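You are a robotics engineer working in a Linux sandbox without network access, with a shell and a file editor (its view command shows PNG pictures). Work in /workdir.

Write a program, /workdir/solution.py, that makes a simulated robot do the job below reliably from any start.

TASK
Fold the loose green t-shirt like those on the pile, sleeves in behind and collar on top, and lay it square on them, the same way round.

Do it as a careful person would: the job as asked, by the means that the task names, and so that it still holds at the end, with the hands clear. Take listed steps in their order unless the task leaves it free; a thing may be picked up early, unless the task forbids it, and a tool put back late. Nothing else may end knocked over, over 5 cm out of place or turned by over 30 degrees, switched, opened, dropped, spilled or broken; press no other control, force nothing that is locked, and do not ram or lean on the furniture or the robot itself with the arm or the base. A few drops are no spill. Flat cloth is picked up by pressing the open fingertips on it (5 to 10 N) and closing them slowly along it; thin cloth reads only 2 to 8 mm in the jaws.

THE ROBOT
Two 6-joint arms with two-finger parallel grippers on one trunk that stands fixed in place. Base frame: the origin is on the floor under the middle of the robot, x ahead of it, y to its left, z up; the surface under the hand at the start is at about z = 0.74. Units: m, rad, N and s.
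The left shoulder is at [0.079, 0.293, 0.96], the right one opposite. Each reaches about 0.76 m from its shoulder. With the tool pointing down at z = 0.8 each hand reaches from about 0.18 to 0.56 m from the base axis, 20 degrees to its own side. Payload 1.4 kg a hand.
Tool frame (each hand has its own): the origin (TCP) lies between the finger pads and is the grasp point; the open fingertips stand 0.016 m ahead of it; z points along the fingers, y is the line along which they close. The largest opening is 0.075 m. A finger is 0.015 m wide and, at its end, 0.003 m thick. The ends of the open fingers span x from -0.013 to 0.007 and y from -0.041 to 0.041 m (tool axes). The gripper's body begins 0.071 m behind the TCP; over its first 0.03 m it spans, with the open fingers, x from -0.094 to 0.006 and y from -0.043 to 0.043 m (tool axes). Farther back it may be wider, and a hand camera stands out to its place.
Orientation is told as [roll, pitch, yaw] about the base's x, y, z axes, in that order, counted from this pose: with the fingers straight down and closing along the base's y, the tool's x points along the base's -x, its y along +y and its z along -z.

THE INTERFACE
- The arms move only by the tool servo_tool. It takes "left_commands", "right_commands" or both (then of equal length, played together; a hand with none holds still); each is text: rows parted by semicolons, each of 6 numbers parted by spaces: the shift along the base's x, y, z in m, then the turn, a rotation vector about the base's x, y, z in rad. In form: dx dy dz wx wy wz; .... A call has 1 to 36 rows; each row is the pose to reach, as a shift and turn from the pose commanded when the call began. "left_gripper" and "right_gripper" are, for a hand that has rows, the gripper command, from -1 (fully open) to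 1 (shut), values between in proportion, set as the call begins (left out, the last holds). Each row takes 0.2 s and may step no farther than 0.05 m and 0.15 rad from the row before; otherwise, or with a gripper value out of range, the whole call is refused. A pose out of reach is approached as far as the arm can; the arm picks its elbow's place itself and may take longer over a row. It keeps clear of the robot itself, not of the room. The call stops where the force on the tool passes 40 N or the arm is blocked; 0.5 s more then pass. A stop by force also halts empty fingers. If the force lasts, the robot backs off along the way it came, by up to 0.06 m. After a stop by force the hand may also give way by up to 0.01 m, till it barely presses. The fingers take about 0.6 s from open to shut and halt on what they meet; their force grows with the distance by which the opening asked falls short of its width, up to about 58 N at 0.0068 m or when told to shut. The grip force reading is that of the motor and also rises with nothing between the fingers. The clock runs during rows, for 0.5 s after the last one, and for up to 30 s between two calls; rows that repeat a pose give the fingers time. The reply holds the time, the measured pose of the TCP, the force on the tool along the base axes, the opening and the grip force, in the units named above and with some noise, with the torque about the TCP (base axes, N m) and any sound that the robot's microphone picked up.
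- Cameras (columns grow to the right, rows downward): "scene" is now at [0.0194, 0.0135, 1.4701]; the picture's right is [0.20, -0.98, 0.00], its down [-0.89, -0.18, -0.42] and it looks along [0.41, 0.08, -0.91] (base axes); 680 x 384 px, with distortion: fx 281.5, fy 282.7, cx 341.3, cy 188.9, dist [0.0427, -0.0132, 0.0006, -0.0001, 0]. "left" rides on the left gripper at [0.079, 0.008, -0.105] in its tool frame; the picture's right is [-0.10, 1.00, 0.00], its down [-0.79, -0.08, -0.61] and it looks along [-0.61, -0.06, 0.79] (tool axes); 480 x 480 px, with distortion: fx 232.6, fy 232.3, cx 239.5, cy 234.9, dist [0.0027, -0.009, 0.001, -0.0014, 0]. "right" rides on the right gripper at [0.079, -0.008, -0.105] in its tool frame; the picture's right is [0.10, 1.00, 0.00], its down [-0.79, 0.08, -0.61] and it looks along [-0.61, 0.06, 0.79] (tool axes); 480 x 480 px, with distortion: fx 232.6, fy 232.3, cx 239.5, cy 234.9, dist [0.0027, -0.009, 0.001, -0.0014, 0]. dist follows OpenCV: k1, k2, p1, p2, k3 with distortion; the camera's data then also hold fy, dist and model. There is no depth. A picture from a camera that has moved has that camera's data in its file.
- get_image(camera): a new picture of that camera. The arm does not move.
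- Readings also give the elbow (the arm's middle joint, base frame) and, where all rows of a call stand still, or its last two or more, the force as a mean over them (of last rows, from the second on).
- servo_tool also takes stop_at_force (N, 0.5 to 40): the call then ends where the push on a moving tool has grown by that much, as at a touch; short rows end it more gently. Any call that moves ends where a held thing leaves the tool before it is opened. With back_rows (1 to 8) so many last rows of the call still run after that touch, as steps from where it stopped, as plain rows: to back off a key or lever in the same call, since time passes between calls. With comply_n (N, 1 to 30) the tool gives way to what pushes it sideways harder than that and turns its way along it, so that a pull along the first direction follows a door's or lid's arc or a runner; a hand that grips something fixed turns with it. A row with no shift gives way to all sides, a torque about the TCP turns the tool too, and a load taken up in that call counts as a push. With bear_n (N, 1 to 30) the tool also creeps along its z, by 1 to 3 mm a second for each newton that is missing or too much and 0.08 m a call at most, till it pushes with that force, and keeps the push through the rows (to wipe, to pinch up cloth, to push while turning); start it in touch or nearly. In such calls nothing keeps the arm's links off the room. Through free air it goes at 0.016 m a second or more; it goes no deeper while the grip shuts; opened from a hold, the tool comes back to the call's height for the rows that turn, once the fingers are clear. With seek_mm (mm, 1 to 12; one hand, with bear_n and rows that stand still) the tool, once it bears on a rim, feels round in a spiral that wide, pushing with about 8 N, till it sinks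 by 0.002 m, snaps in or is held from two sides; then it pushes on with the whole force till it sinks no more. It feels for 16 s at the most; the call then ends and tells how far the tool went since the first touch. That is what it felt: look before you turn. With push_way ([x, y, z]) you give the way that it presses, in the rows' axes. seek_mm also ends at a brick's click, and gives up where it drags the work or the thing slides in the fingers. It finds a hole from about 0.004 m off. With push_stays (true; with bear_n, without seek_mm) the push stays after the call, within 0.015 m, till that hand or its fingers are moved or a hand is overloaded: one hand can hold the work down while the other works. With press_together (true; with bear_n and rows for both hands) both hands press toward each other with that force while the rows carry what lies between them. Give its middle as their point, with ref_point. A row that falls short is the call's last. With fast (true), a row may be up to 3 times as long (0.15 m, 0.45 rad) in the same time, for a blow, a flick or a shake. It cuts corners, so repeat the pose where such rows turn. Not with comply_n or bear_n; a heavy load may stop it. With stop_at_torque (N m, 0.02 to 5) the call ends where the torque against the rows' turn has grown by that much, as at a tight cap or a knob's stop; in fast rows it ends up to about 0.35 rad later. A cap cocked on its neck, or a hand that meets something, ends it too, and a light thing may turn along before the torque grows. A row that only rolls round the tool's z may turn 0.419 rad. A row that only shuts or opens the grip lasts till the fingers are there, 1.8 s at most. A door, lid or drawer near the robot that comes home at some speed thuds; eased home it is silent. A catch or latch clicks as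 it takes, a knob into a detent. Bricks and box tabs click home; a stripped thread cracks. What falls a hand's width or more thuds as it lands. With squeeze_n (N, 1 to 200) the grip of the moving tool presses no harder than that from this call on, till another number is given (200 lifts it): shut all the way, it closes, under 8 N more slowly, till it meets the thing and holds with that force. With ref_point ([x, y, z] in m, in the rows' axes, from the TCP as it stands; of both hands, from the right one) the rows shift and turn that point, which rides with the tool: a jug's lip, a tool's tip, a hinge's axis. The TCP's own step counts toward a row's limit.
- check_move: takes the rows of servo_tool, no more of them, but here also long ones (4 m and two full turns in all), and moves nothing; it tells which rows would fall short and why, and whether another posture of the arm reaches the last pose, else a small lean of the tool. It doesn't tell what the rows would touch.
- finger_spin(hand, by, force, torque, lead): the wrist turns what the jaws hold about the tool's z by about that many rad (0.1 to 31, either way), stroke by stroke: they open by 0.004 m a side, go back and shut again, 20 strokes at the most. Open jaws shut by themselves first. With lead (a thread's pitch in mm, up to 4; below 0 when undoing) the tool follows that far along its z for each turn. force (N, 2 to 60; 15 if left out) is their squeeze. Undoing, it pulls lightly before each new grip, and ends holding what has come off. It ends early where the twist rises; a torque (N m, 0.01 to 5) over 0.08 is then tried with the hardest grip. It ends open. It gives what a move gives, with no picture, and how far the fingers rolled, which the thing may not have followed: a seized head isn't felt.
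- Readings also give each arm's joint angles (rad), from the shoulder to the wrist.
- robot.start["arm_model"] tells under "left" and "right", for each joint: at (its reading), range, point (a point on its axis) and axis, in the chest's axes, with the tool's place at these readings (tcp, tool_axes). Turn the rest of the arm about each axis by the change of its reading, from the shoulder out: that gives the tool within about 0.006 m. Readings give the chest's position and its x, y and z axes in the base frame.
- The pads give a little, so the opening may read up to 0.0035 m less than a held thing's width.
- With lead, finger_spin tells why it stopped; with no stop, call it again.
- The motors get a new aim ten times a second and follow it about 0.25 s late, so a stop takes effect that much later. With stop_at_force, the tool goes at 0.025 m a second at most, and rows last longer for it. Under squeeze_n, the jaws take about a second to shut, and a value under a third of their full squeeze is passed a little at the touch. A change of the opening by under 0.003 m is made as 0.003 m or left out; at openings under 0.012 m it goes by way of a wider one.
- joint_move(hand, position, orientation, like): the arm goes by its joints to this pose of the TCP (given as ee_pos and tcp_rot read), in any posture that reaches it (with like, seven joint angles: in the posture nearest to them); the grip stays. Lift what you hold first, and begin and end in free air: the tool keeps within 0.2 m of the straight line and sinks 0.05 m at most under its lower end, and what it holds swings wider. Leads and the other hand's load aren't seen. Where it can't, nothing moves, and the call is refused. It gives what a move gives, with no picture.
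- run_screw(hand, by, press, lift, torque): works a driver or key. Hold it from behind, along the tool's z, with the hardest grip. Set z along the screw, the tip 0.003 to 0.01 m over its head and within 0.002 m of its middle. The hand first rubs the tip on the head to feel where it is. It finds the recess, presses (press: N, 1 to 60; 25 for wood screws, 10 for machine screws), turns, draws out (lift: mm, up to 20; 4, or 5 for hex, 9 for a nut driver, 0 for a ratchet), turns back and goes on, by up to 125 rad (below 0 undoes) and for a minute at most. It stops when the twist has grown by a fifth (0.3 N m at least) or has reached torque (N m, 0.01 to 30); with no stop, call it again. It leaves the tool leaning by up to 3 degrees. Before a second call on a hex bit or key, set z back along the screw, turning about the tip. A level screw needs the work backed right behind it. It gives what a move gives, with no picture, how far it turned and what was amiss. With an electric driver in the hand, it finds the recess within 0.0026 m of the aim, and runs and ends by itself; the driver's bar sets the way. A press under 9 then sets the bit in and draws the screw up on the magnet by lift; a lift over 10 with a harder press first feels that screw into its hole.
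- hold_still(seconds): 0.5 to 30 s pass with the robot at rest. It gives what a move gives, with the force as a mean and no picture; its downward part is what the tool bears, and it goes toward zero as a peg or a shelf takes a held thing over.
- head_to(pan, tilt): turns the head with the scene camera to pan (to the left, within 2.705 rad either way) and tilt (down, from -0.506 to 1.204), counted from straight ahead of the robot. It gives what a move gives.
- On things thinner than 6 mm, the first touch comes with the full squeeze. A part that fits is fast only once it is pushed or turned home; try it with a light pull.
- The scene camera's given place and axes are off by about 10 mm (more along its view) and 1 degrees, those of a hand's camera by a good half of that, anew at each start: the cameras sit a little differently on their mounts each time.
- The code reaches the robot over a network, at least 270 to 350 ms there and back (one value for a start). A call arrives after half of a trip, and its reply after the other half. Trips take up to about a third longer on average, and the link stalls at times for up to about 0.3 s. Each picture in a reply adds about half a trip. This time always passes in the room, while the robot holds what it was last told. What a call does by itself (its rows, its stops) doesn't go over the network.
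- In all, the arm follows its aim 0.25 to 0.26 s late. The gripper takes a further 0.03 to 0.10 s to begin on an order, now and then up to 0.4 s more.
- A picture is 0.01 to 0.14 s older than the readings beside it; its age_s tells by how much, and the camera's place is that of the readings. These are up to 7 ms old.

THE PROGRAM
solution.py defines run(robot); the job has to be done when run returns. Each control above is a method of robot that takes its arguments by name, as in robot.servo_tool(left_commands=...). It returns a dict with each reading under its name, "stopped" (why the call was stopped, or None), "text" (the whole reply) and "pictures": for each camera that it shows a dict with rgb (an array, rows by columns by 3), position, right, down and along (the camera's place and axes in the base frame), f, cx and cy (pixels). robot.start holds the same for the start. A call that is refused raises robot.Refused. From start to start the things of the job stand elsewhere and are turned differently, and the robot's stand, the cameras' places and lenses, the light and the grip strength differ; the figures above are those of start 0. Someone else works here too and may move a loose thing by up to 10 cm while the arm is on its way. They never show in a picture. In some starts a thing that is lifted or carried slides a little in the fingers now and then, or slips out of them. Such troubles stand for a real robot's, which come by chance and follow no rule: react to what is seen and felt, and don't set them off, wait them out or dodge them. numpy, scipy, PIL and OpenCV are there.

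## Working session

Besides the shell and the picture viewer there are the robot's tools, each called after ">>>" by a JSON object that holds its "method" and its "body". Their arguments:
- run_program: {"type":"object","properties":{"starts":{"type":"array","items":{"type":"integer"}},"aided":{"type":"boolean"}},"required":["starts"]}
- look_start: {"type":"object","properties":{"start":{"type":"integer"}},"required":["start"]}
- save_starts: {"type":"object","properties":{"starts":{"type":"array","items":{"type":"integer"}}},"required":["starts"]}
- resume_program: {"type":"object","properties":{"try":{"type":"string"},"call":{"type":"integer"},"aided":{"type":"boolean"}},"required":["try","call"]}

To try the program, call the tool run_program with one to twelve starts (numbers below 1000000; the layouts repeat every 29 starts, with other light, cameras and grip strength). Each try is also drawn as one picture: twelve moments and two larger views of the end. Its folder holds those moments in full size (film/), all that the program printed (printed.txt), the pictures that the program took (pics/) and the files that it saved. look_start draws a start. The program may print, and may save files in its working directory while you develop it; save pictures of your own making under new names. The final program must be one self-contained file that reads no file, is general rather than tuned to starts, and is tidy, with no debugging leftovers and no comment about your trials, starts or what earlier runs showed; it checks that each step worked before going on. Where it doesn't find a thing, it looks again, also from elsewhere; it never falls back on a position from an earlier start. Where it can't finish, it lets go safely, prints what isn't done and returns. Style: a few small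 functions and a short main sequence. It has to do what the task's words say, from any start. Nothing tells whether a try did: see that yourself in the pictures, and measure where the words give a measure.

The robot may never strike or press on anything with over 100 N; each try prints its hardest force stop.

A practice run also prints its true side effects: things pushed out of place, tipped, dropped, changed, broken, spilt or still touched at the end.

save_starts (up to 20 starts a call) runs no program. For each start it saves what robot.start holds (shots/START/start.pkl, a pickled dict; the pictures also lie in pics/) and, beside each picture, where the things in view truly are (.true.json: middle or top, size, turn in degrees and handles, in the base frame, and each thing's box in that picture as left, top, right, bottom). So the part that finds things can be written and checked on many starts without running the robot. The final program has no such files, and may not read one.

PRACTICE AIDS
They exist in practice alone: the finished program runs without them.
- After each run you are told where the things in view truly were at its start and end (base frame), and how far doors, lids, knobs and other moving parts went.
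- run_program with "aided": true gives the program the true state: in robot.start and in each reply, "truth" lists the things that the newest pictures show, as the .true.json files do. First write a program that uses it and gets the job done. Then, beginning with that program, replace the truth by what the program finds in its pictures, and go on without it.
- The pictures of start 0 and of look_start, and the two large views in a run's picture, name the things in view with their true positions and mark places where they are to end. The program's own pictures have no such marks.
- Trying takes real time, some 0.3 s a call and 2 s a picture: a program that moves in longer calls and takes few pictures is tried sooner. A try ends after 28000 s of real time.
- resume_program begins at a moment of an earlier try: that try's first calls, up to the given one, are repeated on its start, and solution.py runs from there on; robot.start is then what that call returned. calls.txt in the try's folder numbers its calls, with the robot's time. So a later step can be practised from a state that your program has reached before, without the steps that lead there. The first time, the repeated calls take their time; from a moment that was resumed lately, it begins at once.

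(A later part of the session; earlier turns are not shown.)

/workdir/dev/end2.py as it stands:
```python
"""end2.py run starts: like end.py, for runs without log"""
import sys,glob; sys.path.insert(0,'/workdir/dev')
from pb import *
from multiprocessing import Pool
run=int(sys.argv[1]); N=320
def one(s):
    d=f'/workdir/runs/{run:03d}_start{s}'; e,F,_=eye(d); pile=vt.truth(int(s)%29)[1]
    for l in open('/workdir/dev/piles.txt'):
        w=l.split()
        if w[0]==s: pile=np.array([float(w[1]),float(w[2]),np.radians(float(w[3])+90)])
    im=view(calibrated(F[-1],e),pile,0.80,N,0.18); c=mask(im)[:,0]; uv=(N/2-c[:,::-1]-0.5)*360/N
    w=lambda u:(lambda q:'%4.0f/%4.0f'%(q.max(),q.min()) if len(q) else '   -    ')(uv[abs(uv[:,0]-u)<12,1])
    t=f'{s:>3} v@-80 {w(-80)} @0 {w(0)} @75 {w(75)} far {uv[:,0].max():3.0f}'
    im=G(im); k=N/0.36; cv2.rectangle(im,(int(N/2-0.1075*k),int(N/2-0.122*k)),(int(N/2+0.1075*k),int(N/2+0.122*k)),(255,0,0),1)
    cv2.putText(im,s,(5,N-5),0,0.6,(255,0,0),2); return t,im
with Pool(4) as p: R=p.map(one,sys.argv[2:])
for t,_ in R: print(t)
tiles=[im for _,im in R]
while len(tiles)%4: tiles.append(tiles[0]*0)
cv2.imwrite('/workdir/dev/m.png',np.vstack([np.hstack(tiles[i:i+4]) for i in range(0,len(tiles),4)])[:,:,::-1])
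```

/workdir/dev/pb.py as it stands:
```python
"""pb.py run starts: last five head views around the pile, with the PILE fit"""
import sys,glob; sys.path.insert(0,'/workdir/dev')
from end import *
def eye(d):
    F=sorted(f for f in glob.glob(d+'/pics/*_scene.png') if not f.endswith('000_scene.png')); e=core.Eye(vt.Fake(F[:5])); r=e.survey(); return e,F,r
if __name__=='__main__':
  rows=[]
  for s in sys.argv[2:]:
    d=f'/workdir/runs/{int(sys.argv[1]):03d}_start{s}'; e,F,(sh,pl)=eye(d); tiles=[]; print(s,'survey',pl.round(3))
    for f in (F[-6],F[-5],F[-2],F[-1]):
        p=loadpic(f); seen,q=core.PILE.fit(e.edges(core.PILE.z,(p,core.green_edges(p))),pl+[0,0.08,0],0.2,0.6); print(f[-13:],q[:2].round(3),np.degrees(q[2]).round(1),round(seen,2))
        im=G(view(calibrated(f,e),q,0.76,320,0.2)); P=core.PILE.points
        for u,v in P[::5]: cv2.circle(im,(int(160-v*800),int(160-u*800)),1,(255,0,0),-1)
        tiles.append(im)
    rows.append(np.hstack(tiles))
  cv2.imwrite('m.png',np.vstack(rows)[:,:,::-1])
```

```bash
cd /workdir && wc solution.py && cat solution.py
```

```text
  719  4547 34927 solution.py
"""Fold the loose t-shirt, sleeves behind and collar on top, and lay it square on the pile.

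A pose on the table is (x, y, heading); the heading points from hem to collar. In a pose's own
axes, u runs toward the collar and v to the left. Hand positions are those of the fingertips.
"""
from contextlib import suppress

import cv2
import numpy as np
from scipy.optimize import least_squares
from scipy.spatial import cKDTree
from scipy.spatial.transform import Rotation

HANDS = ("left", "right")
SIDE = {"left": 1, "right": -1}
UP = np.array([0.0, 0.0, 1.0])
DOWN = np.diag([-1.0, 1.0, -1.0])       # tool axes with the fingers straight down
TIP = np.array([0.0, 0.0, 0.016])       # fingertips in the tool frame
TABLE, PILE_TOP = 0.74, 0.781
PLATE = (0.17, 0.44, 0.90)              # front, half width and top of the robot's plate, with a margin
LOWEST = {"left": 0.758, "right": 0.795}  # for the hand's body and camera; the right one passes over the pile

# What it costs to turn a hand about its closing line, about the height of a pinched ridge, and about its length.
FREE, LEVEL, HOLDING = (1, 2, 1.5), (1, 2, 12), (4, 2, 1)

# Half outlines of the shirt, (u from the hem, v), and the outline of the pile as the head sees it.
COLLAR = [(0.4885, 0.068), (0.4995, 0.058), (0.4885, 0.035), (0.4835, 0)]
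OPEN = [(0, 0), (0, 0.182), (0.2945, 0.182), (0.281, 0.219), (0.381, 0.281), (0.4505, 0.166)] + COLLAR
FIRST = [(0, 0), (0, 0.093), (0.25, 0.085), (0.48, 0.086)] + COLLAR
TUCKED = [(0, 0), (0, 0.096), (0.25, 0.093), (0.476, 0.099)] + COLLAR
STACK = [(-0.129, 0), (-0.111, 0.102), (0, 0.105), (0.078, 0.109), (0.119, 0.079), (0.116, -0.03),
         (0.107, -0.097), (0.083, -0.117), (-0.02, -0.116), (-0.101, -0.106), (-0.121, -0.073)]
WAIST = 0.247                           # the cross fold, from the hem: the origin of the shirt's pose
PACKET = (0.244, 0.215)                 # length and width of a folded shirt
WIDE, PINCH, LOOSE, GRIP = 0.074, 0.064, 0.025, -1      # openings of the fingers; GRIP shuts them hard

# The hands on the cross fold: how far from its middle they take it, and how far each leans to leave the other room.
HOLD, LEANS = 0.051, (0.72, -0.35)
# Their way up from the table, and down onto the pile: u, height, tautness and toe.
LIFTING = [(0, 0.04, -0.014, 0.125), (0, 0.13, -0.014, 0.25), (0, 0.3, -0.014, 0.25)]
LANDING = [(0.103, 0.26, -0.004, 0.2), (0.103, 0.22, -0.004, 0.2), (0.083, 0.19, -0.004, 0.2),
           (0.043, 0.145, -0.004, 0.2), (-0.002, 0.1, -0.003, 0.18), (-0.064, 0.05, 0.002, 0.14),
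           (-0.093, 0.035, 0.008, 0.05), (-0.093, 0.022, 0.012, 0)]


class Trouble(Exception):
    """A step did not work."""


# ---------------------------------------------------------------- geometry

def turn(vector):
    return cv2.Rodrigues(np.asarray(vector, float))[0]


def unit(vector):
    return vector / np.sqrt(vector @ vector)


def turn_between(a, b):
    return Rotation.from_matrix(b @ a.T).as_rotvec()


def tool(yaw, lean=0.0):
    """Tool axes: fingers down, then leaning forward about their closing line, then yawed."""
    return turn([0, 0, yaw]) @ turn([0, -lean, 0]) @ DOWN


def spot(pose, u, v, z):
    c, s = np.cos(pose[2]), np.sin(pose[2])
    return np.stack(np.broadcast_arrays(pose[0] + c * u - s * v, pose[1] + s * u + c * v, z), -1)


def own_axes(pose, points):
    c, s = np.cos(pose[2]), np.sin(pose[2])
    return (points[:, :2] - pose[:2]) @ np.array([[c, -s], [s, c]])


def apart(a, b):
    """About how far the edges of a thing at two poses lie apart."""
    return np.linalg.norm((a - b) * [1, 1, 0.12])


def between(a, b, step, spin):
    """Poses (position, axes) from just after a up to b, at most step and spin apart."""
    w = turn_between(a[1], b[1])
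    n = int(max(np.linalg.norm(b[0] - a[0]) / step, np.linalg.norm(w) / spin) - 1e-6) + 1
    return n, lambda k: (a[0] + (b[0] - a[0]) * k, turn(w * k) @ a[1])


def eased(rows):
    """Every fourth row, but closer together at both ends, for a soft start and stop."""
    picks, k, stride = [], 0, 0
    while k < len(rows):
        stride = min(stride + 1, 4, int(np.sqrt(2 * (len(rows) - k) + 0.25) - 0.5))
        k += stride
        picks.append(rows[k - 1])
    return picks


def subdivide(path, step, spin):
    """Fill in a path, a list of {hand: (position, axes)}; its first entry is left out."""
    out = []
    for a, b in zip(path, path[1:]):
        legs = {hand: between(a[hand], b[hand], step, spin) for hand in b}
        n = max(count for count, _ in legs.values())
        out += [{hand: at(k / n) for hand, (_, at) in legs.items()} for k in range(1, n + 1)]
    return out


# ---------------------------------------------------------------- arms

class Arm:
    """One arm's limits, and the angles by which its wrist's joints stand off their readings."""

    def __init__(self, hand, offsets=(0, 0, 0)):
        self.hand, self.offsets = hand, np.array(offsets, float)
        self.shoulder = np.array([0.06, 0.3 * SIDE[hand], 0.96])
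        ahead = self.shoulder + [0.3, 0, -0.1]              # here the fingertips are where they are read
        self.shift = ahead - self.bent(ahead, DOWN, self.offsets)[0]

    def wrist(self, tip, rot):
        """The wrist's middle, the level way out to it from the shoulder, and the way its first link points."""
        middle = tip - rot @ [0.044, 0, 0.1824]
        out = unit((middle - self.shoulder) * [1, 1, 0])
        return middle, out, unit((rot[:, 2] @ out) * out + rot[2, 2] * UP)

    def bent(self, tip, rot, angles):
        """The pose after the wrist's roll, yaw and pitch joints have turned by these angles."""
        middle, out, link = self.wrist(tip, rot)
        across = np.array([-out[1], out[0], 0])
        joints = (middle, rot[:, 2]), (middle, (link @ out) * UP - link[2] * out), (middle - 0.074 * link, across)
        for (point, axis), angle in zip(joints, angles):
            about = turn(axis * angle)
            tip, rot = point + about @ (tip - point), about @ rot
        return tip, rot

    def actual(self, tip, rot):
        tip, rot = self.bent(tip, rot, self.offsets)
        return tip + self.shift, rot

    def reading(self, tip, rot):
        return self.bent(tip - self.shift, rot, -self.offsets)

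    def room(self, tip, rot, gap):
        """Margins of a pose to the arm's limits, the robot's plate and the table."""
        parts = [(0, s * (gap / 2 + 0.033), -0.085) for s in (1, -1)]
        parts += [(-0.094, s * max(0.043, gap / 2 + 0.027), -0.087) for s in (1, -1)]
        parts += [(0.09, s * 0.015, -0.121) for s in (1, -1)]
        parts = tip + np.array(parts) @ rot.T
        plate = (np.stack([parts[:, 0], abs(parts[:, 1]), parts[:, 2]], 1) - PLATE).max(1)
        tip, rot = self.reading(tip, rot)
        middle, out, link = self.wrist(tip, rot)
        joint = middle - 0.074 * link - self.shoulder
        x, z = joint @ out - 0.02, joint[2]
        span = np.hypot(x, z)
        forearm = np.arctan2(z, x) - np.arccos(np.clip((span ** 2 - 0.0062) / (0.504 * span), -1, 1))
        pitch = forearm - np.arctan2(link[2], link @ out) - 0.243
        axis = link[2] * out - (link @ out) * UP
        roll = np.arctan2(axis @ rot[:, 1], axis @ rot[:, 0])
        to_other_arm = np.hypot(*(middle - self.shoulder * [1, -1, 1])[:2]) - 0.18
        return np.r_[0.1 * (0.495 - span), 0.509 - span, 0.1 * (1.47 - abs(pitch)), 0.1 * (1.97 - abs(roll)),
                     plate, parts[:, 2] - LOWEST[self.hand], to_other_arm]

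    def feasible(self, tip, rot, gap, costs):
        """The pose with the orientation nearest to rot that the arm can take."""
        if self.room(tip, rot, gap).min() >= 0:
            return tip, rot
        along = unit(np.cross(rot[:, 1], UP))
        axes, cost = np.array([rot[:, 1], np.cross(along, rot[:, 1]), along]), 0.006 * np.array(costs)

        def residual(w):
            return np.r_[cost * w, np.minimum(self.room(tip, turn(w @ axes) @ rot, gap), 0)]
        return tip, turn(least_squares(residual, np.zeros(3), method="lm", xtol=1e-3, ftol=1e-3).x @ axes) @ rot


def bearing(force):
    return dict(bear_n=force, push_way=[0, 0, -1])


class Arms:
    """Moves both arms. A place is (fingertips, tool axes); a path is a list of {hand: place}."""

    def __init__(self, robot):
        self.robot, self.state = robot, dict(robot.start)
        self.model = {hand: Arm(hand) for hand in HANDS}
        self.gap = dict.fromkeys(HANDS, WIDE)

    def read(self, hand):
        rot = Rotation.from_euler("xyz", self.state[hand + "_tcp_rot"]).as_matrix() @ DOWN
        return self.state[hand + "_ee_pos"] + rot @ TIP, rot

    def here(self, hands=HANDS):
        return {hand: self.model[hand].actual(*self.read(hand)) for hand in hands}

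    def play(self, rows, gap=None, **options):
        """One call, with places as the motors read them."""
        for hand in rows[0]:
            tip, rot = self.read(hand)
            places = [row[hand] for row in rows]
            steps = [np.r_[p - r @ TIP - (tip - rot @ TIP), turn_between(rot, r)] for p, r in places]
            options[hand + "_commands"] = ";".join(" ".join(f"{x:.5f}" for x in step) for step in steps)
            if gap is not None:
                options[hand + "_gripper"] = float(np.clip(1 - (gap + 0.002) / 0.03825, -1, 1))
                self.gap[hand] = gap
        try:
            reply = self.robot.servo_tool(**options)
        except self.robot.Refused as refusal:
            raise Trouble(f"a move was refused ({refusal})") from refusal
        self.state.update(reply)
        if reply["stopped"]:
            raise Trouble(f"a move was stopped ({reply['stopped']})")

    def stay(self, hands=HANDS, rows=1, gap=None, **options):
        self.play([{hand: self.read(hand) for hand in hands}] * rows, gap, **options)

    def move(self, path, step=0.046, gap=None, hold=0, costs=FREE, **options):
        """Follow a path, tilting each hand as far as its reach and the surroundings call for."""
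        def possible(rows):
            return [{hand: self.model[hand].feasible(*place, max(self.gap[hand] if gap is None else gap, 0.015), costs)
                     for hand, place in row.items()} for row in rows]
        start = [self.here(path[0])]
        rows = start + possible(eased(subdivide(start + possible(path), step / 4, 0.033)))
        rows = [{hand: self.model[hand].reading(*place) for hand, place in row.items()} for row in rows]
        rows = subdivide(rows + rows[-1:] * hold, 0.047, 0.145)
        for k in range(0, len(rows), 36):
            self.play(rows[k:k + 36], gap, **options)
        if not options and self.miss(rows[-1]) > 0.025:
            self.play(subdivide([{hand: self.read(hand) for hand in rows[-1]}, rows[-1]], 0.03, 0.145)[:36])
            if self.miss(rows[-1]) > 0.04:
                raise Trouble("a hand could not reach its place")

    def shortfall(self, places, gap):
        """By how much places lie beyond what the arms can take."""
        return -sum(np.minimum(self.model[hand].room(*place, gap), 0).sum() for hand, place in places.items())

    def miss(self, places):
        return max(np.linalg.norm(self.read(hand)[0] - tip) for hand, (tip, _) in places.items())

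    def press(self, places, force):
        """Set the fingertips down on the cloth and let them bear on it."""
        self.move([{hand: (tip + 0.012 * UP, rot) for hand, (tip, rot) in places.items()}], step=0.02,
                  costs=LEVEL if min(self.gap[hand] for hand in places) > 0 else FREE)
        for rows in (6, 2, 2):
            self.stay(places, rows, **bearing(force))
            if all(self.state[hand + "_force"][2] > 0.6 * force for hand in places):
                return

    def withdraw(self):
        """Set down what the hands hold, lift them, and take them out of the head's view of the work."""
        if GRIP in self.gap.values():
            lowered = {hand: (np.minimum(tip, [1, 1, 0.81]), rot) for hand, (tip, rot) in self.here().items()}
            with suppress(Trouble):
                self.move([lowered], step=0.02)
            self.stay(gap=LOOSE)
        rest = {"left": (np.array([0.27, 0.55, 0.92]), tool(0.8)), "right": (np.array([0.25, -0.62, 0.95]), tool(-0.8))}
        lifted = {}
        for hand, (tip, rot) in self.here().items():
            toward = (self.model[hand].shoulder - tip) * [0.03 * (tip[0] > 0.3), 0.03, 0]
            lifted[hand] = tip + toward + UP * np.clip(0.87 - tip[2], 0, 0.07), rot
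        path = [lifted, rest]
        if lifted["left"][0][1] < -0.05:                    # from over the pile, go round the robot's plate
            path.insert(1, {"left": (np.array([0.36, 0.02, 0.92]), tool(-0.8, 0.5)), "right": rest["right"]})
        self.move(path)


# ---------------------------------------------------------------- vision

class Shape:
    """A closed outline that runs from its near end up the left side, seen at height z.
    The real edges may stray from it by give."""

    def __init__(self, corners, z, give=0.012):
        corners = np.array(corners, float)
        points, normals = [], []
        for a, b in zip(corners, np.roll(corners, -1, 0)):
            length = np.linalg.norm(b - a)
            for k in np.arange(0.001, length, 0.002):
                points.append(a + (b - a) * k / length)
                normals.append(np.array([a[1] - b[1], b[0] - a[0]]) / length)
        self.z, self.give, self.points, self.normals = z, give, np.array(points), np.array(normals)
        self.tree = cKDTree(self.points)

    def at(self, pose, every=1):
        return spot(pose, *self.points[::every].T, self.z)[..., :2]

    def outside(self, pose, points):
        """How far each point lies outside of the outline (below 0: inside)."""
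        own = own_axes(pose, points)
        distance, i = self.tree.query(own)
        across = ((own - self.points[i]) * self.normals[i]).sum(1)
        return np.where(distance < 0.004, across, np.sign(across) * distance)

    def search(self, points, guess, span, swing):
        """The pose within span and swing of the guess that puts most of the outline on the points."""
        corner = guess[:2] - 0.75
        grid = np.ones((300, 300), np.uint8)
        grid[tuple(np.clip((points[:, :2] - corner) / 0.005, 0, 299).astype(int).T)] = 0
        near = np.exp(-np.minimum(cv2.distanceTransform(grid, cv2.DIST_L2, 3) / 2, 9) ** 2)
        shifts = np.arange(-span, span + 0.001, 0.01)
        cells = np.round(shifts / 0.005).astype(int)
        found = []
        for angle in np.arange(-swing, swing + 0.001, 0.04):
            i, j = ((self.at(guess + [0, 0, angle], 10) - corner) / 0.005).astype(int).T
            score = near[i + cells[:, None, None], j + cells[None, :, None]].mean(2)
            a, b = np.unravel_index(score.argmax(), score.shape)
            found.append((score[a, b], shifts[a], shifts[b], angle))
        return guess + max(found)[1:]

    def fit(self, points, guess, span, swing):
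< truncated lines 312-413 >
...mount[3:])).T, z)

    def find(self, shapes, guess, span=0.12, swing=0.4):
        """Which of the shapes lies near the guess, and its pose. If too little shows, look again from elsewhere."""
        for head in self.TURNS + (None,):
            fits = {shape: shape.fit(self.edges(shape.z), guess, span, swing) for shape in shapes}
            shape = max(shapes, key=lambda shape: fits[shape][0])
            if fits[shape][0] > 0.55:
                return shape, fits[shape][1]
            self.look(head)
        raise Trouble("the pile is not in view" if PILE in shapes else "the shirt is not in view, or does not lie flat")

    def find_shirt(self, shapes=(FLAT, HALF_DONE, STRIP)):
        return self.find(shapes, (0.47, 0.08, 0.55), span=0.3, swing=1.55)

    def survey(self):
        """Find the flat shirt and the pile, and learn how the camera sits on its mount:
        the shirt has to come out in one and the same place from every turn of the head."""
        views = [self.look(head) for head in self.TURNS]
        _, shirt = self.find_shirt([FLAT])
        views = [(p, rays[abs(FLAT.outside(shirt, self.edges(FLAT.z, (p, rays)))) < 0.05][::2]) for p, rays in views]

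        def residual(x):
            edges = np.vstack([self.edges(FLAT.z, view, x[3:9]) for view in views])
            return np.r_[FLAT.outside(x, edges) - x[9], 0.01 * x[3:9]]
        x = np.r_[shirt, np.zeros(7)]
        for scale in (0.005, 0.001):
            x = least_squares(residual, x, loss="cauchy", f_scale=scale, max_nfev=12).x
        self.mount = x[3:9]
        _, shirt = self.find([FLAT], x[:3])
        points = self.edges(PILE.z)
        rest = points[(FLAT.outside(shirt, points) > 0.03) & (np.hypot(*points[:, :2].T) < 1)]
        guess = np.median(rest, 0) if len(rest) else spot(shirt, 0, -0.45, 0)
        return shirt, self.find([PILE], (*guess[:2], 0), swing=1.2)[1]

    def moved(self, shape, pose):
        """Whether green shows beside a shape where there was none at the last look: the arms can only hide it."""
        now = self.edges(shape.z, self.glance())
        now = now[abs(shape.outside(pose, now) - 0.06) < 0.05]
        return np.sum(cKDTree(self.edges(shape.z)).query(now)[0] > 0.012) > 25

    def overhang(self, pile):
        """How far green cloth reaches beyond the pile's edges, at whatever height of the pile it may lie."""
        heights = [self.edges(z) for z in (TABLE, PILE_TOP, PILE_TOP + 0.025)]
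        beyond = np.min([(abs(own_axes(pile, points)) - np.divide(PACKET, 2)).max(1) for points in heights], 0)
        return np.percentile(np.r_[beyond[beyond < 0.6], 0], 98)


def calibrate(arms, eye, shirt, pile):
    """Learn each wrist's offsets from three looks at the flat shirt; if they fail, try again from higher up."""
    looks = (0.45, (0.29, 0.01), (-1.2, -1.0)), (0.3, (0.2, -0.2), (-0.4, 0.4)), (0.45, (0.01, -0.27), (1.2, 1.4))
    for z in (0.92, 0.95, 0.98):
        found = {hand: [] for hand in HANDS}
        for x, sideways, yaws in looks:
            each = zip(HANDS, sideways, yaws)
            arms.move([{hand: (np.array([x, shirt[1] + y, z]), tool(yaw)) for hand, y, yaw in each}], hold=1)
            for hand in HANDS:
                picture = arms.robot.get_image(camera=hand)["pictures"][hand]
                found[hand] += wrist_offsets(hand, arms.read(hand), picture, shirt, pile)
        arms.model.update({hand: Arm(hand, np.median(found[hand], 0)) for hand in HANDS if found[hand]})
        arms.withdraw()
        eye.look()
        before, (_, shirt) = shirt, eye.find_shirt([FLAT])
        if all(found.values()) and apart(shirt, before) < 0.005:
            return


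# ---------------------------------------------------------------- cloth on the table

def hover(arms, eye, shape, pose, places, gap):
    """Bring the hands just over their places on the cloth, and make sure that it still lies there."""
    def approach():
        above = [{hand: (np.r_[tip[:2], z], rot) for hand, (tip, rot) in places.items()} for z in (0.83, 0.775)]
        arms.move(above, gap=gap, costs=LEVEL if gap else FREE)
    approach()
    if eye.moved(shape, pose):
        arms.withdraw()
        eye.look()
        if apart(eye.find([shape], pose)[1], pose) > 0.008:
            raise Trouble("the shirt was moved")
        approach()


def slide(arms, eye, shape, pose, goal):
    """Turn and shift the shirt on the table under the fingertips, which draw apart to keep it taut."""
    if shape is FLAT:       # shut fingers on opposite corners, on a curve that keeps the hem off the robot
        grips, gap, spread, swerve = np.array([(0.17, 0.15), (-0.2, -0.14)]), 0, 0.015, np.array([0.01, 0.03, 0])
    else:                   # open fingers astride the middle, so that they hold the sides folded under
        grips, gap, spread, swerve = np.array([(0.155, 0.008), (-0.19, -0.012)]), WIDE, 0.005, np.zeros(3)

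    def hands_at(k, heights):
        now = pose + k * (goal - pose) + np.sin(np.pi * k) * swerve * (goal[2] - pose[2])
        stretch = spread * np.sqrt(k) * unit(grips[0] - grips[1])
        each = zip(HANDS, grips, heights)
        return {hand: (spot(now, *(grip + SIDE[hand] * stretch), z), tool(now[2])) for hand, grip, z in each}
    places = hands_at(0, [shape.z - 0.003] * 2)
    hover(arms, eye, shape, pose, places, gap)
    arms.press(places, 5)
    path = [hands_at(k, [tip[2] for tip, _ in arms.here().values()]) for k in np.linspace(0, 1, 13)]
    travel = sum(max(np.linalg.norm(a[hand][0] - b[hand][0]) for hand in HANDS) for a, b in zip(path, path[1:]))
    arms.move(path[1:], step=max(travel / 28, 0.014), costs=LEVEL if gap else FREE, **bearing(5))


def pinch(arms, places, thickness):
    """Gather the cloth under each hand into a ridge, till every layer is between the fingers."""
    for attempt in range(3):
        if attempt:
            arms.move([{hand: (tip + 0.035 * UP, rot) for hand, (tip, rot) in places.items()}], gap=WIDE, costs=LEVEL)
        arms.press(places, 8)
        arms.stay(places, gap=GRIP, **bearing(8))
        places = {hand: place for hand, place in places.items() if arms.state[hand + "_finger_gap"] < thickness}
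        if not places:
            return
    if any(arms.state[hand + "_finger_gap"] < thickness / 2 for hand in places):
        raise Trouble("the fingers could not pinch the cloth")


def fold_side(arms, eye, shape, pose):
    """Lift the shirt by a fold line till that side hangs, and lay it down again so that the side goes under."""
    side, line, end = FOLDS[shape]

    def hands_at(inward=0.0, z=0.0, pull=0.006):
        each = zip(HANDS, (0.435, 0.03), np.subtract(line, inward), np.broadcast_to(z, 2))
        return {hand: (spot(pose, u - WAIST + SIDE[hand] * pull, side * v, TABLE + z), tool(pose[2]))
                for hand, u, v, z in each}
    hover(arms, eye, shape, pose, hands_at(pull=0), PINCH)
    pinch(arms, hands_at(pull=0), 0.002)
    lift = (0.03, 0.032), (0.08, 0.115), ((0.165, 0.15), (0.2, 0.17))
    lay = ((0.14, 0.125), (0.14, 0.125)), (0.09 + end, 0.07), (0.04 + end, 0.022), (end, 0.014)
    arms.move([hands_at(*point) for point in lift], step=0.03, hold=1)
    arms.move([hands_at(*point) for point in lay], step=0.02)
    arms.stay(gap=LOOSE)


# ---------------------------------------------------------------- the packet

def carrying(pose, u, z, taut=0.0, toe=0.0, tilt=0.0):
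    """The hands on the cross fold of the packet. Tilting together about the fold does not twist it;
    toe bends its ends down, which draws the hanging edges in."""
    def axes(side, lean):
        return turn([0, 0, pose[2]]) @ turn([-side * toe, 0, 0]) @ turn([0, -tilt, 0]) @ tool(-np.pi / 2, lean)
    return {hand: (spot(pose, u, SIDE[hand] * (HOLD + taut), z), axes(SIDE[hand], lean))
            for hand, lean in zip(HANDS, LEANS)}


def easiest(arms, *where):
    """The carrying hands, tilted as far as their reach calls for."""
    tilt = min(np.arange(-0.3, 1.21, 0.1), key=lambda t: 0.02 * abs(t) + arms.shortfall(carrying(*where, t), LOOSE))
    return carrying(*where, tilt)


def landing(arms, pile):
    return [easiest(arms, pile, u, PILE_TOP + z, taut, toe) for u, z, taut, toe in LANDING]


def pick_up(arms, eye, pose):
    """Lift the strip by its waist, so that it hangs doubled."""
    places = carrying(pose, 0, TABLE + 0.005)
    hover(arms, eye, STRIP, pose, places, PINCH)
    pinch(arms, places, 0.0045)
    arms.move([easiest(arms, pose, u, TABLE + z, taut, toe) for u, z, taut, toe in LIFTING], step=0.03, costs=HOLDING)


def lay_on_pile(arms, eye, pile):
    """Hang the packet over the pile's far edge, and lay it down toward the near one."""
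    for _ in range(3):
        path = landing(arms, pile.pose)
        arms.move(path[:1], step=0.04, hold=1, costs=HOLDING)
        seen, pose = PILE.fit(eye.edges(PILE.z, eye.glance()), pile.pose, 0.12, 0.4)
        if seen < 0.5 or apart(pose, pile.pose) < 0.022:
            break
        pile.pose = pose
    if any(arms.state[hand + "_finger_gap"] < 0.002 for hand in HANDS):
        raise Trouble("the shirt slipped out of the fingers")
    arms.move(path[1:], step=0.02, hold=1, costs=HOLDING)
    arms.stay(gap=LOOSE)
    arms.withdraw()
    eye.look()
    if eye.overhang(pile.pose) > 0.025:
        raise Trouble("the shirt juts out beyond the pile")


# ---------------------------------------------------------------- the pile

def steered(pose, goal):
    """The push toward a goal that the pile will follow: how far it goes along its own u and v, and its turn."""
    du, dv = own_axes(np.r_[pose[:2], (pose[2] + goal[2]) / 2], goal[None])[0]
    most = np.array([0.4, 1, 3]) * abs(dv)
    return np.clip([du, dv, goal[2] - pose[2]], -most, most)


def pushed(pose, push):
    return np.r_[spot(pose + [0, 0, push[2] / 2], *push[:2], 0)[:2], pose[2] + push[2]]


class Pile:
    """Where the pile stands. If the arms do not reach over it, it is pushed nearer, and back afterwards."""

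    def __init__(self, arms, eye, pose):
        self.arms, self.eye, self.pose, self.pushes = arms, eye, pose, np.zeros(3)

    def find(self):
        self.pose = self.eye.find([PILE], self.pose)[1]

    def strain(self, pose):
        return max(self.arms.shortfall(places, LOOSE) for places in landing(self.arms, pose))

    def in_reach(self):
        return self.strain(self.pose) < 0.02

    def nearest_in_reach(self):
        """Where it stands, if that will do; else the end of the shortest push that leaves the arms some slack."""
        if self.in_reach():
            return self.pose
        best = np.clip(self.pose, [0.34, -1, -0.15], [0.42, 1, 0.1])
        ways = np.arange(0.05, max(-0.24 - self.pose[1], 0.06), 0.02)
        poses = [pushed(self.pose, steered(self.pose, best + [0, y, 0])) for y in ways]
        return min(poses, key=lambda pose: self.strain(pose) + self.strain(pose - [0, 0.03, 0]) + 0.1 * pose[1])

    def push(self, goal):
        """Push it sideways by its lowest shirt, with the right hand's body turned away from it.
        The fingertips go as near to the line of the table's drag as the arm has room for."""
        start, push = self.pose, steered(self.pose, goal)
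        way = np.sign(push[1])
        drag = np.clip((0.0144 * push[2] - way * 0.11 * push[0]) / push[1], -0.05, 0.05)
        side = PILE.points[PILE.points[:, 1] * way < -0.09]

        def at(u, k, clear=0.03, z=0.011):
            near, far = np.interp([u - WIDE / 2, u + WIDE / 2], *side[np.argsort(side[:, 0])].T)
            pose = pushed(start, k * push)
            rot = tool(pose[2] + (far - near) / WIDE - way * np.pi / 2, -0.2)
            return {"right": (spot(pose, u, (near + far) / 2 + way * (0.003 - clear), TABLE + z), rot)}

        def effort(u):
            return 6 * (u - drag) ** 2 + sum(self.arms.shortfall(at(u, k), WIDE) for k in (0, 1))
        u = min(np.linspace(-0.05, 0.05, 21), key=effort)
        self.arms.move([at(u, 0, z=z) for z in (0.16, 0.04)], gap=WIDE, costs=LEVEL)
        try:
            self.arms.move([at(u, 0)] + [at(u, k, clear=0) for k in np.linspace(0, 1, 5)], step=0.012, costs=LEVEL)
            self.arms.move([at(u, 1, z=z) for z in (0.015, 0.16)], costs=LEVEL)
        finally:
            self.arms.withdraw()
            self.eye.look()
            self.pose = self.eye.find([PILE], (start + pushed(start, push)) / 2, span=0.2, swing=0.6)[1]
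            self.pushes += self.pose - start

    def put_back(self):
        """Undo the pushes, but stop short of where the top shirt would touch the robot."""
        home = self.pose - self.pushes
        home[0] += max(PLATE[0] - 0.002 - PILE.at(home)[:, 0].min(), 0)
        for _ in range(2):
            if steered(self.pose, home)[1] < -0.02:
                self.push(home)
                if self.eye.overhang(self.pose) > 0.025:
                    print("The shirt does not lie square on the pile.")
        if np.hypot(*self.pushes[:2]) > 0.05:
            print("The pile is not back in its place.")


# ---------------------------------------------------------------- the job

def work_place(shape, pile):
    """Where the shirt has to lie for its next fold, clear of the pile. For the sides its collar points to the left,
    so that each arm has one end of a fold line in reach; for the cross fold it points ahead again."""
    if shape is STRIP:
        return np.array([0.45, np.clip(PILE.at(pile.nearest_in_reach())[:, 1].max() + 0.23, 0.02, 0.07), 0.45])
    return np.array([0.47 if shape is FLAT else 0.44, np.clip(PILE.at(pile.pose)[:, 1].max() + 0.33, 0.14, 0.18), 1.52])


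def fold(arms, eye, pile):
    """Do whichever step the last look calls for, till the folded shirt hangs from the hands."""
    for _ in range(14):
        pile.find()
        shape, pose = eye.find_shirt()
        goal = work_place(shape, pile)
        try:
            if np.any(abs(pose - goal) > [0.04, 0.05, 0.25]):
                slide(arms, eye, shape, pose, goal)
            elif shape is not STRIP:
                fold_side(arms, eye, shape, pose)
            elif not pile.in_reach():
                pile.push(pile.nearest_in_reach())
            else:
                return pick_up(arms, eye, pose)
        except Trouble as trouble:
            print(f"Looking again, since {trouble}.")
        arms.withdraw()
        eye.look()
    raise Trouble("a step failed again and again")


def run(robot):
    arms, eye, pile = Arms(robot), Eye(robot), None
    try:
        arms.withdraw()
        shirt, place = eye.survey()
        calibrate(arms, eye, shirt, place)
        pile = Pile(arms, eye, place)
        fold(arms, eye, pile)
        lay_on_pile(arms, eye, pile)
    except Trouble as trouble:
        print(f"The shirt does not lie folded on the pile as it should: {trouble}.")
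    try:
        arms.withdraw()
        if pile:
            pile.put_back()
    except Trouble as trouble:
        print(f"The hands are not clear, or the pile is not back in its place: {trouble}.")
```

```bash
cd /workdir && cat >> dev/piles.txt <<'E'
232 0.296 -0.416 -84
236 0.458 -0.458 -71
238 0.388 -0.394 -62
240 0.424 -0.399 -61
243 0.344 -0.369 -65
245 0.32 -0.455 -92
246 0.339 -0.547 -101
250 0.32 -0.433 -70
251 0.368 -0.417 -111
255 0.448 -0.438 -80
260 0.431 -0.428 -69
E
python3 dev/cor.py 66 && cp dev/m.png dev/m_cor66.png; python3 dev/end2.py 66 232 236 238 240 243 245 246 250 251 255 257 260; cp dev/m.png dev/m_end66.png
```

```text
243 seen 0.7756598240469208 82
251 P strip [  91 -100   95  -89   90  -97] pile 0.387 -0.330   -9 end [ 109 -100  111  -99  106  -95] 201
236 P strip [  94  -95   95  -94   97 -100] pile 0.415 -0.305    6 end [ 110 -100  112 -100  111 -100] 211
232 P strip [ 96 -94  94 -94  97 -96] pile 0.301 -0.325    5 end [ 112 -100  115  -97  120  -94] 215
255 P strip [ 90 -96  95 -91  94 -99] pile 0.437 -0.309   -2 end [ 108 -106  112 -105  106 -108] 215
257   strip [ 94 -98  94 -90  93 -95] pile 0.316 -0.399   -5 end [ 118 -107  119 -100  113 -104] 217
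243 P strip [  99 -125   98  -93   95  -96] pile 0.306 -0.250   11 end [ 108 -100  112 -104  112 -107] 219
246 P strip [  93  -95   94  -92   97 -100] pile 0.360 -0.339   -7 end [ 111  -96  114  -99  118 -102] 219
240 P strip [ 96 -97  95 -95  97 -96] pile 0.391 -0.326   17 end [ 118 -102  120 -105  116 -104] 220
238 P strip [ 95 -98  94 -94  95 -95] pile 0.362 -0.340   20 end [ 120 -110  122 -100  120 -102] 222
260 P strip [ 94 -99  95 -92  96 -97] pile 0.404 -0.325    7 end [ 116 -105  118 -110  119 -108] 227
245 P strip [ 96 -99  95 -96  97 -99] pile 0.323 -0.362   -1 end [ 114 -106  117 -102  124 -104] 228
250 P strip [  94  -98   93  -92   97 -100] pile 0.301 -0.351    8 end [ 116 -104  120 -108  120 -114] 234
232 v@-80  119/-103 @0  120/-102 @75  122/ -97 far 119
236 v@-80  127/-105 @0  130/-100 @75  129/ -97 far 115
238 v@-80  123/-114 @0  127/-101 @75  131/-103 far 124
240 v@-80  127/-103 @0  130/-103 @75  134/-101 far 119
243 v@-80  121/ -97 @0  124/-102 @75  129/-106 far 115
245 v@-80  119/-109 @0  123/-100 @75  128/-102 far 118
246 v@-80  121/ -94 @0  125/ -94 @75  122/ -94 far 106
250 v@-80  124/-106 @0  127/-107 @75  132/-114 far 125
251 v@-80  107/-101 @0  111/ -98 @75  106/ -93 far 119
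255 v@-80  122/-107 @0  124/-105 @75  122/-104 far 115
257 v@-80  120/-102 @0  122/ -96 @75  115/-100 far 115
260 v@-80  128/-110 @0  129/-114 @75  132/-109 far 124
```

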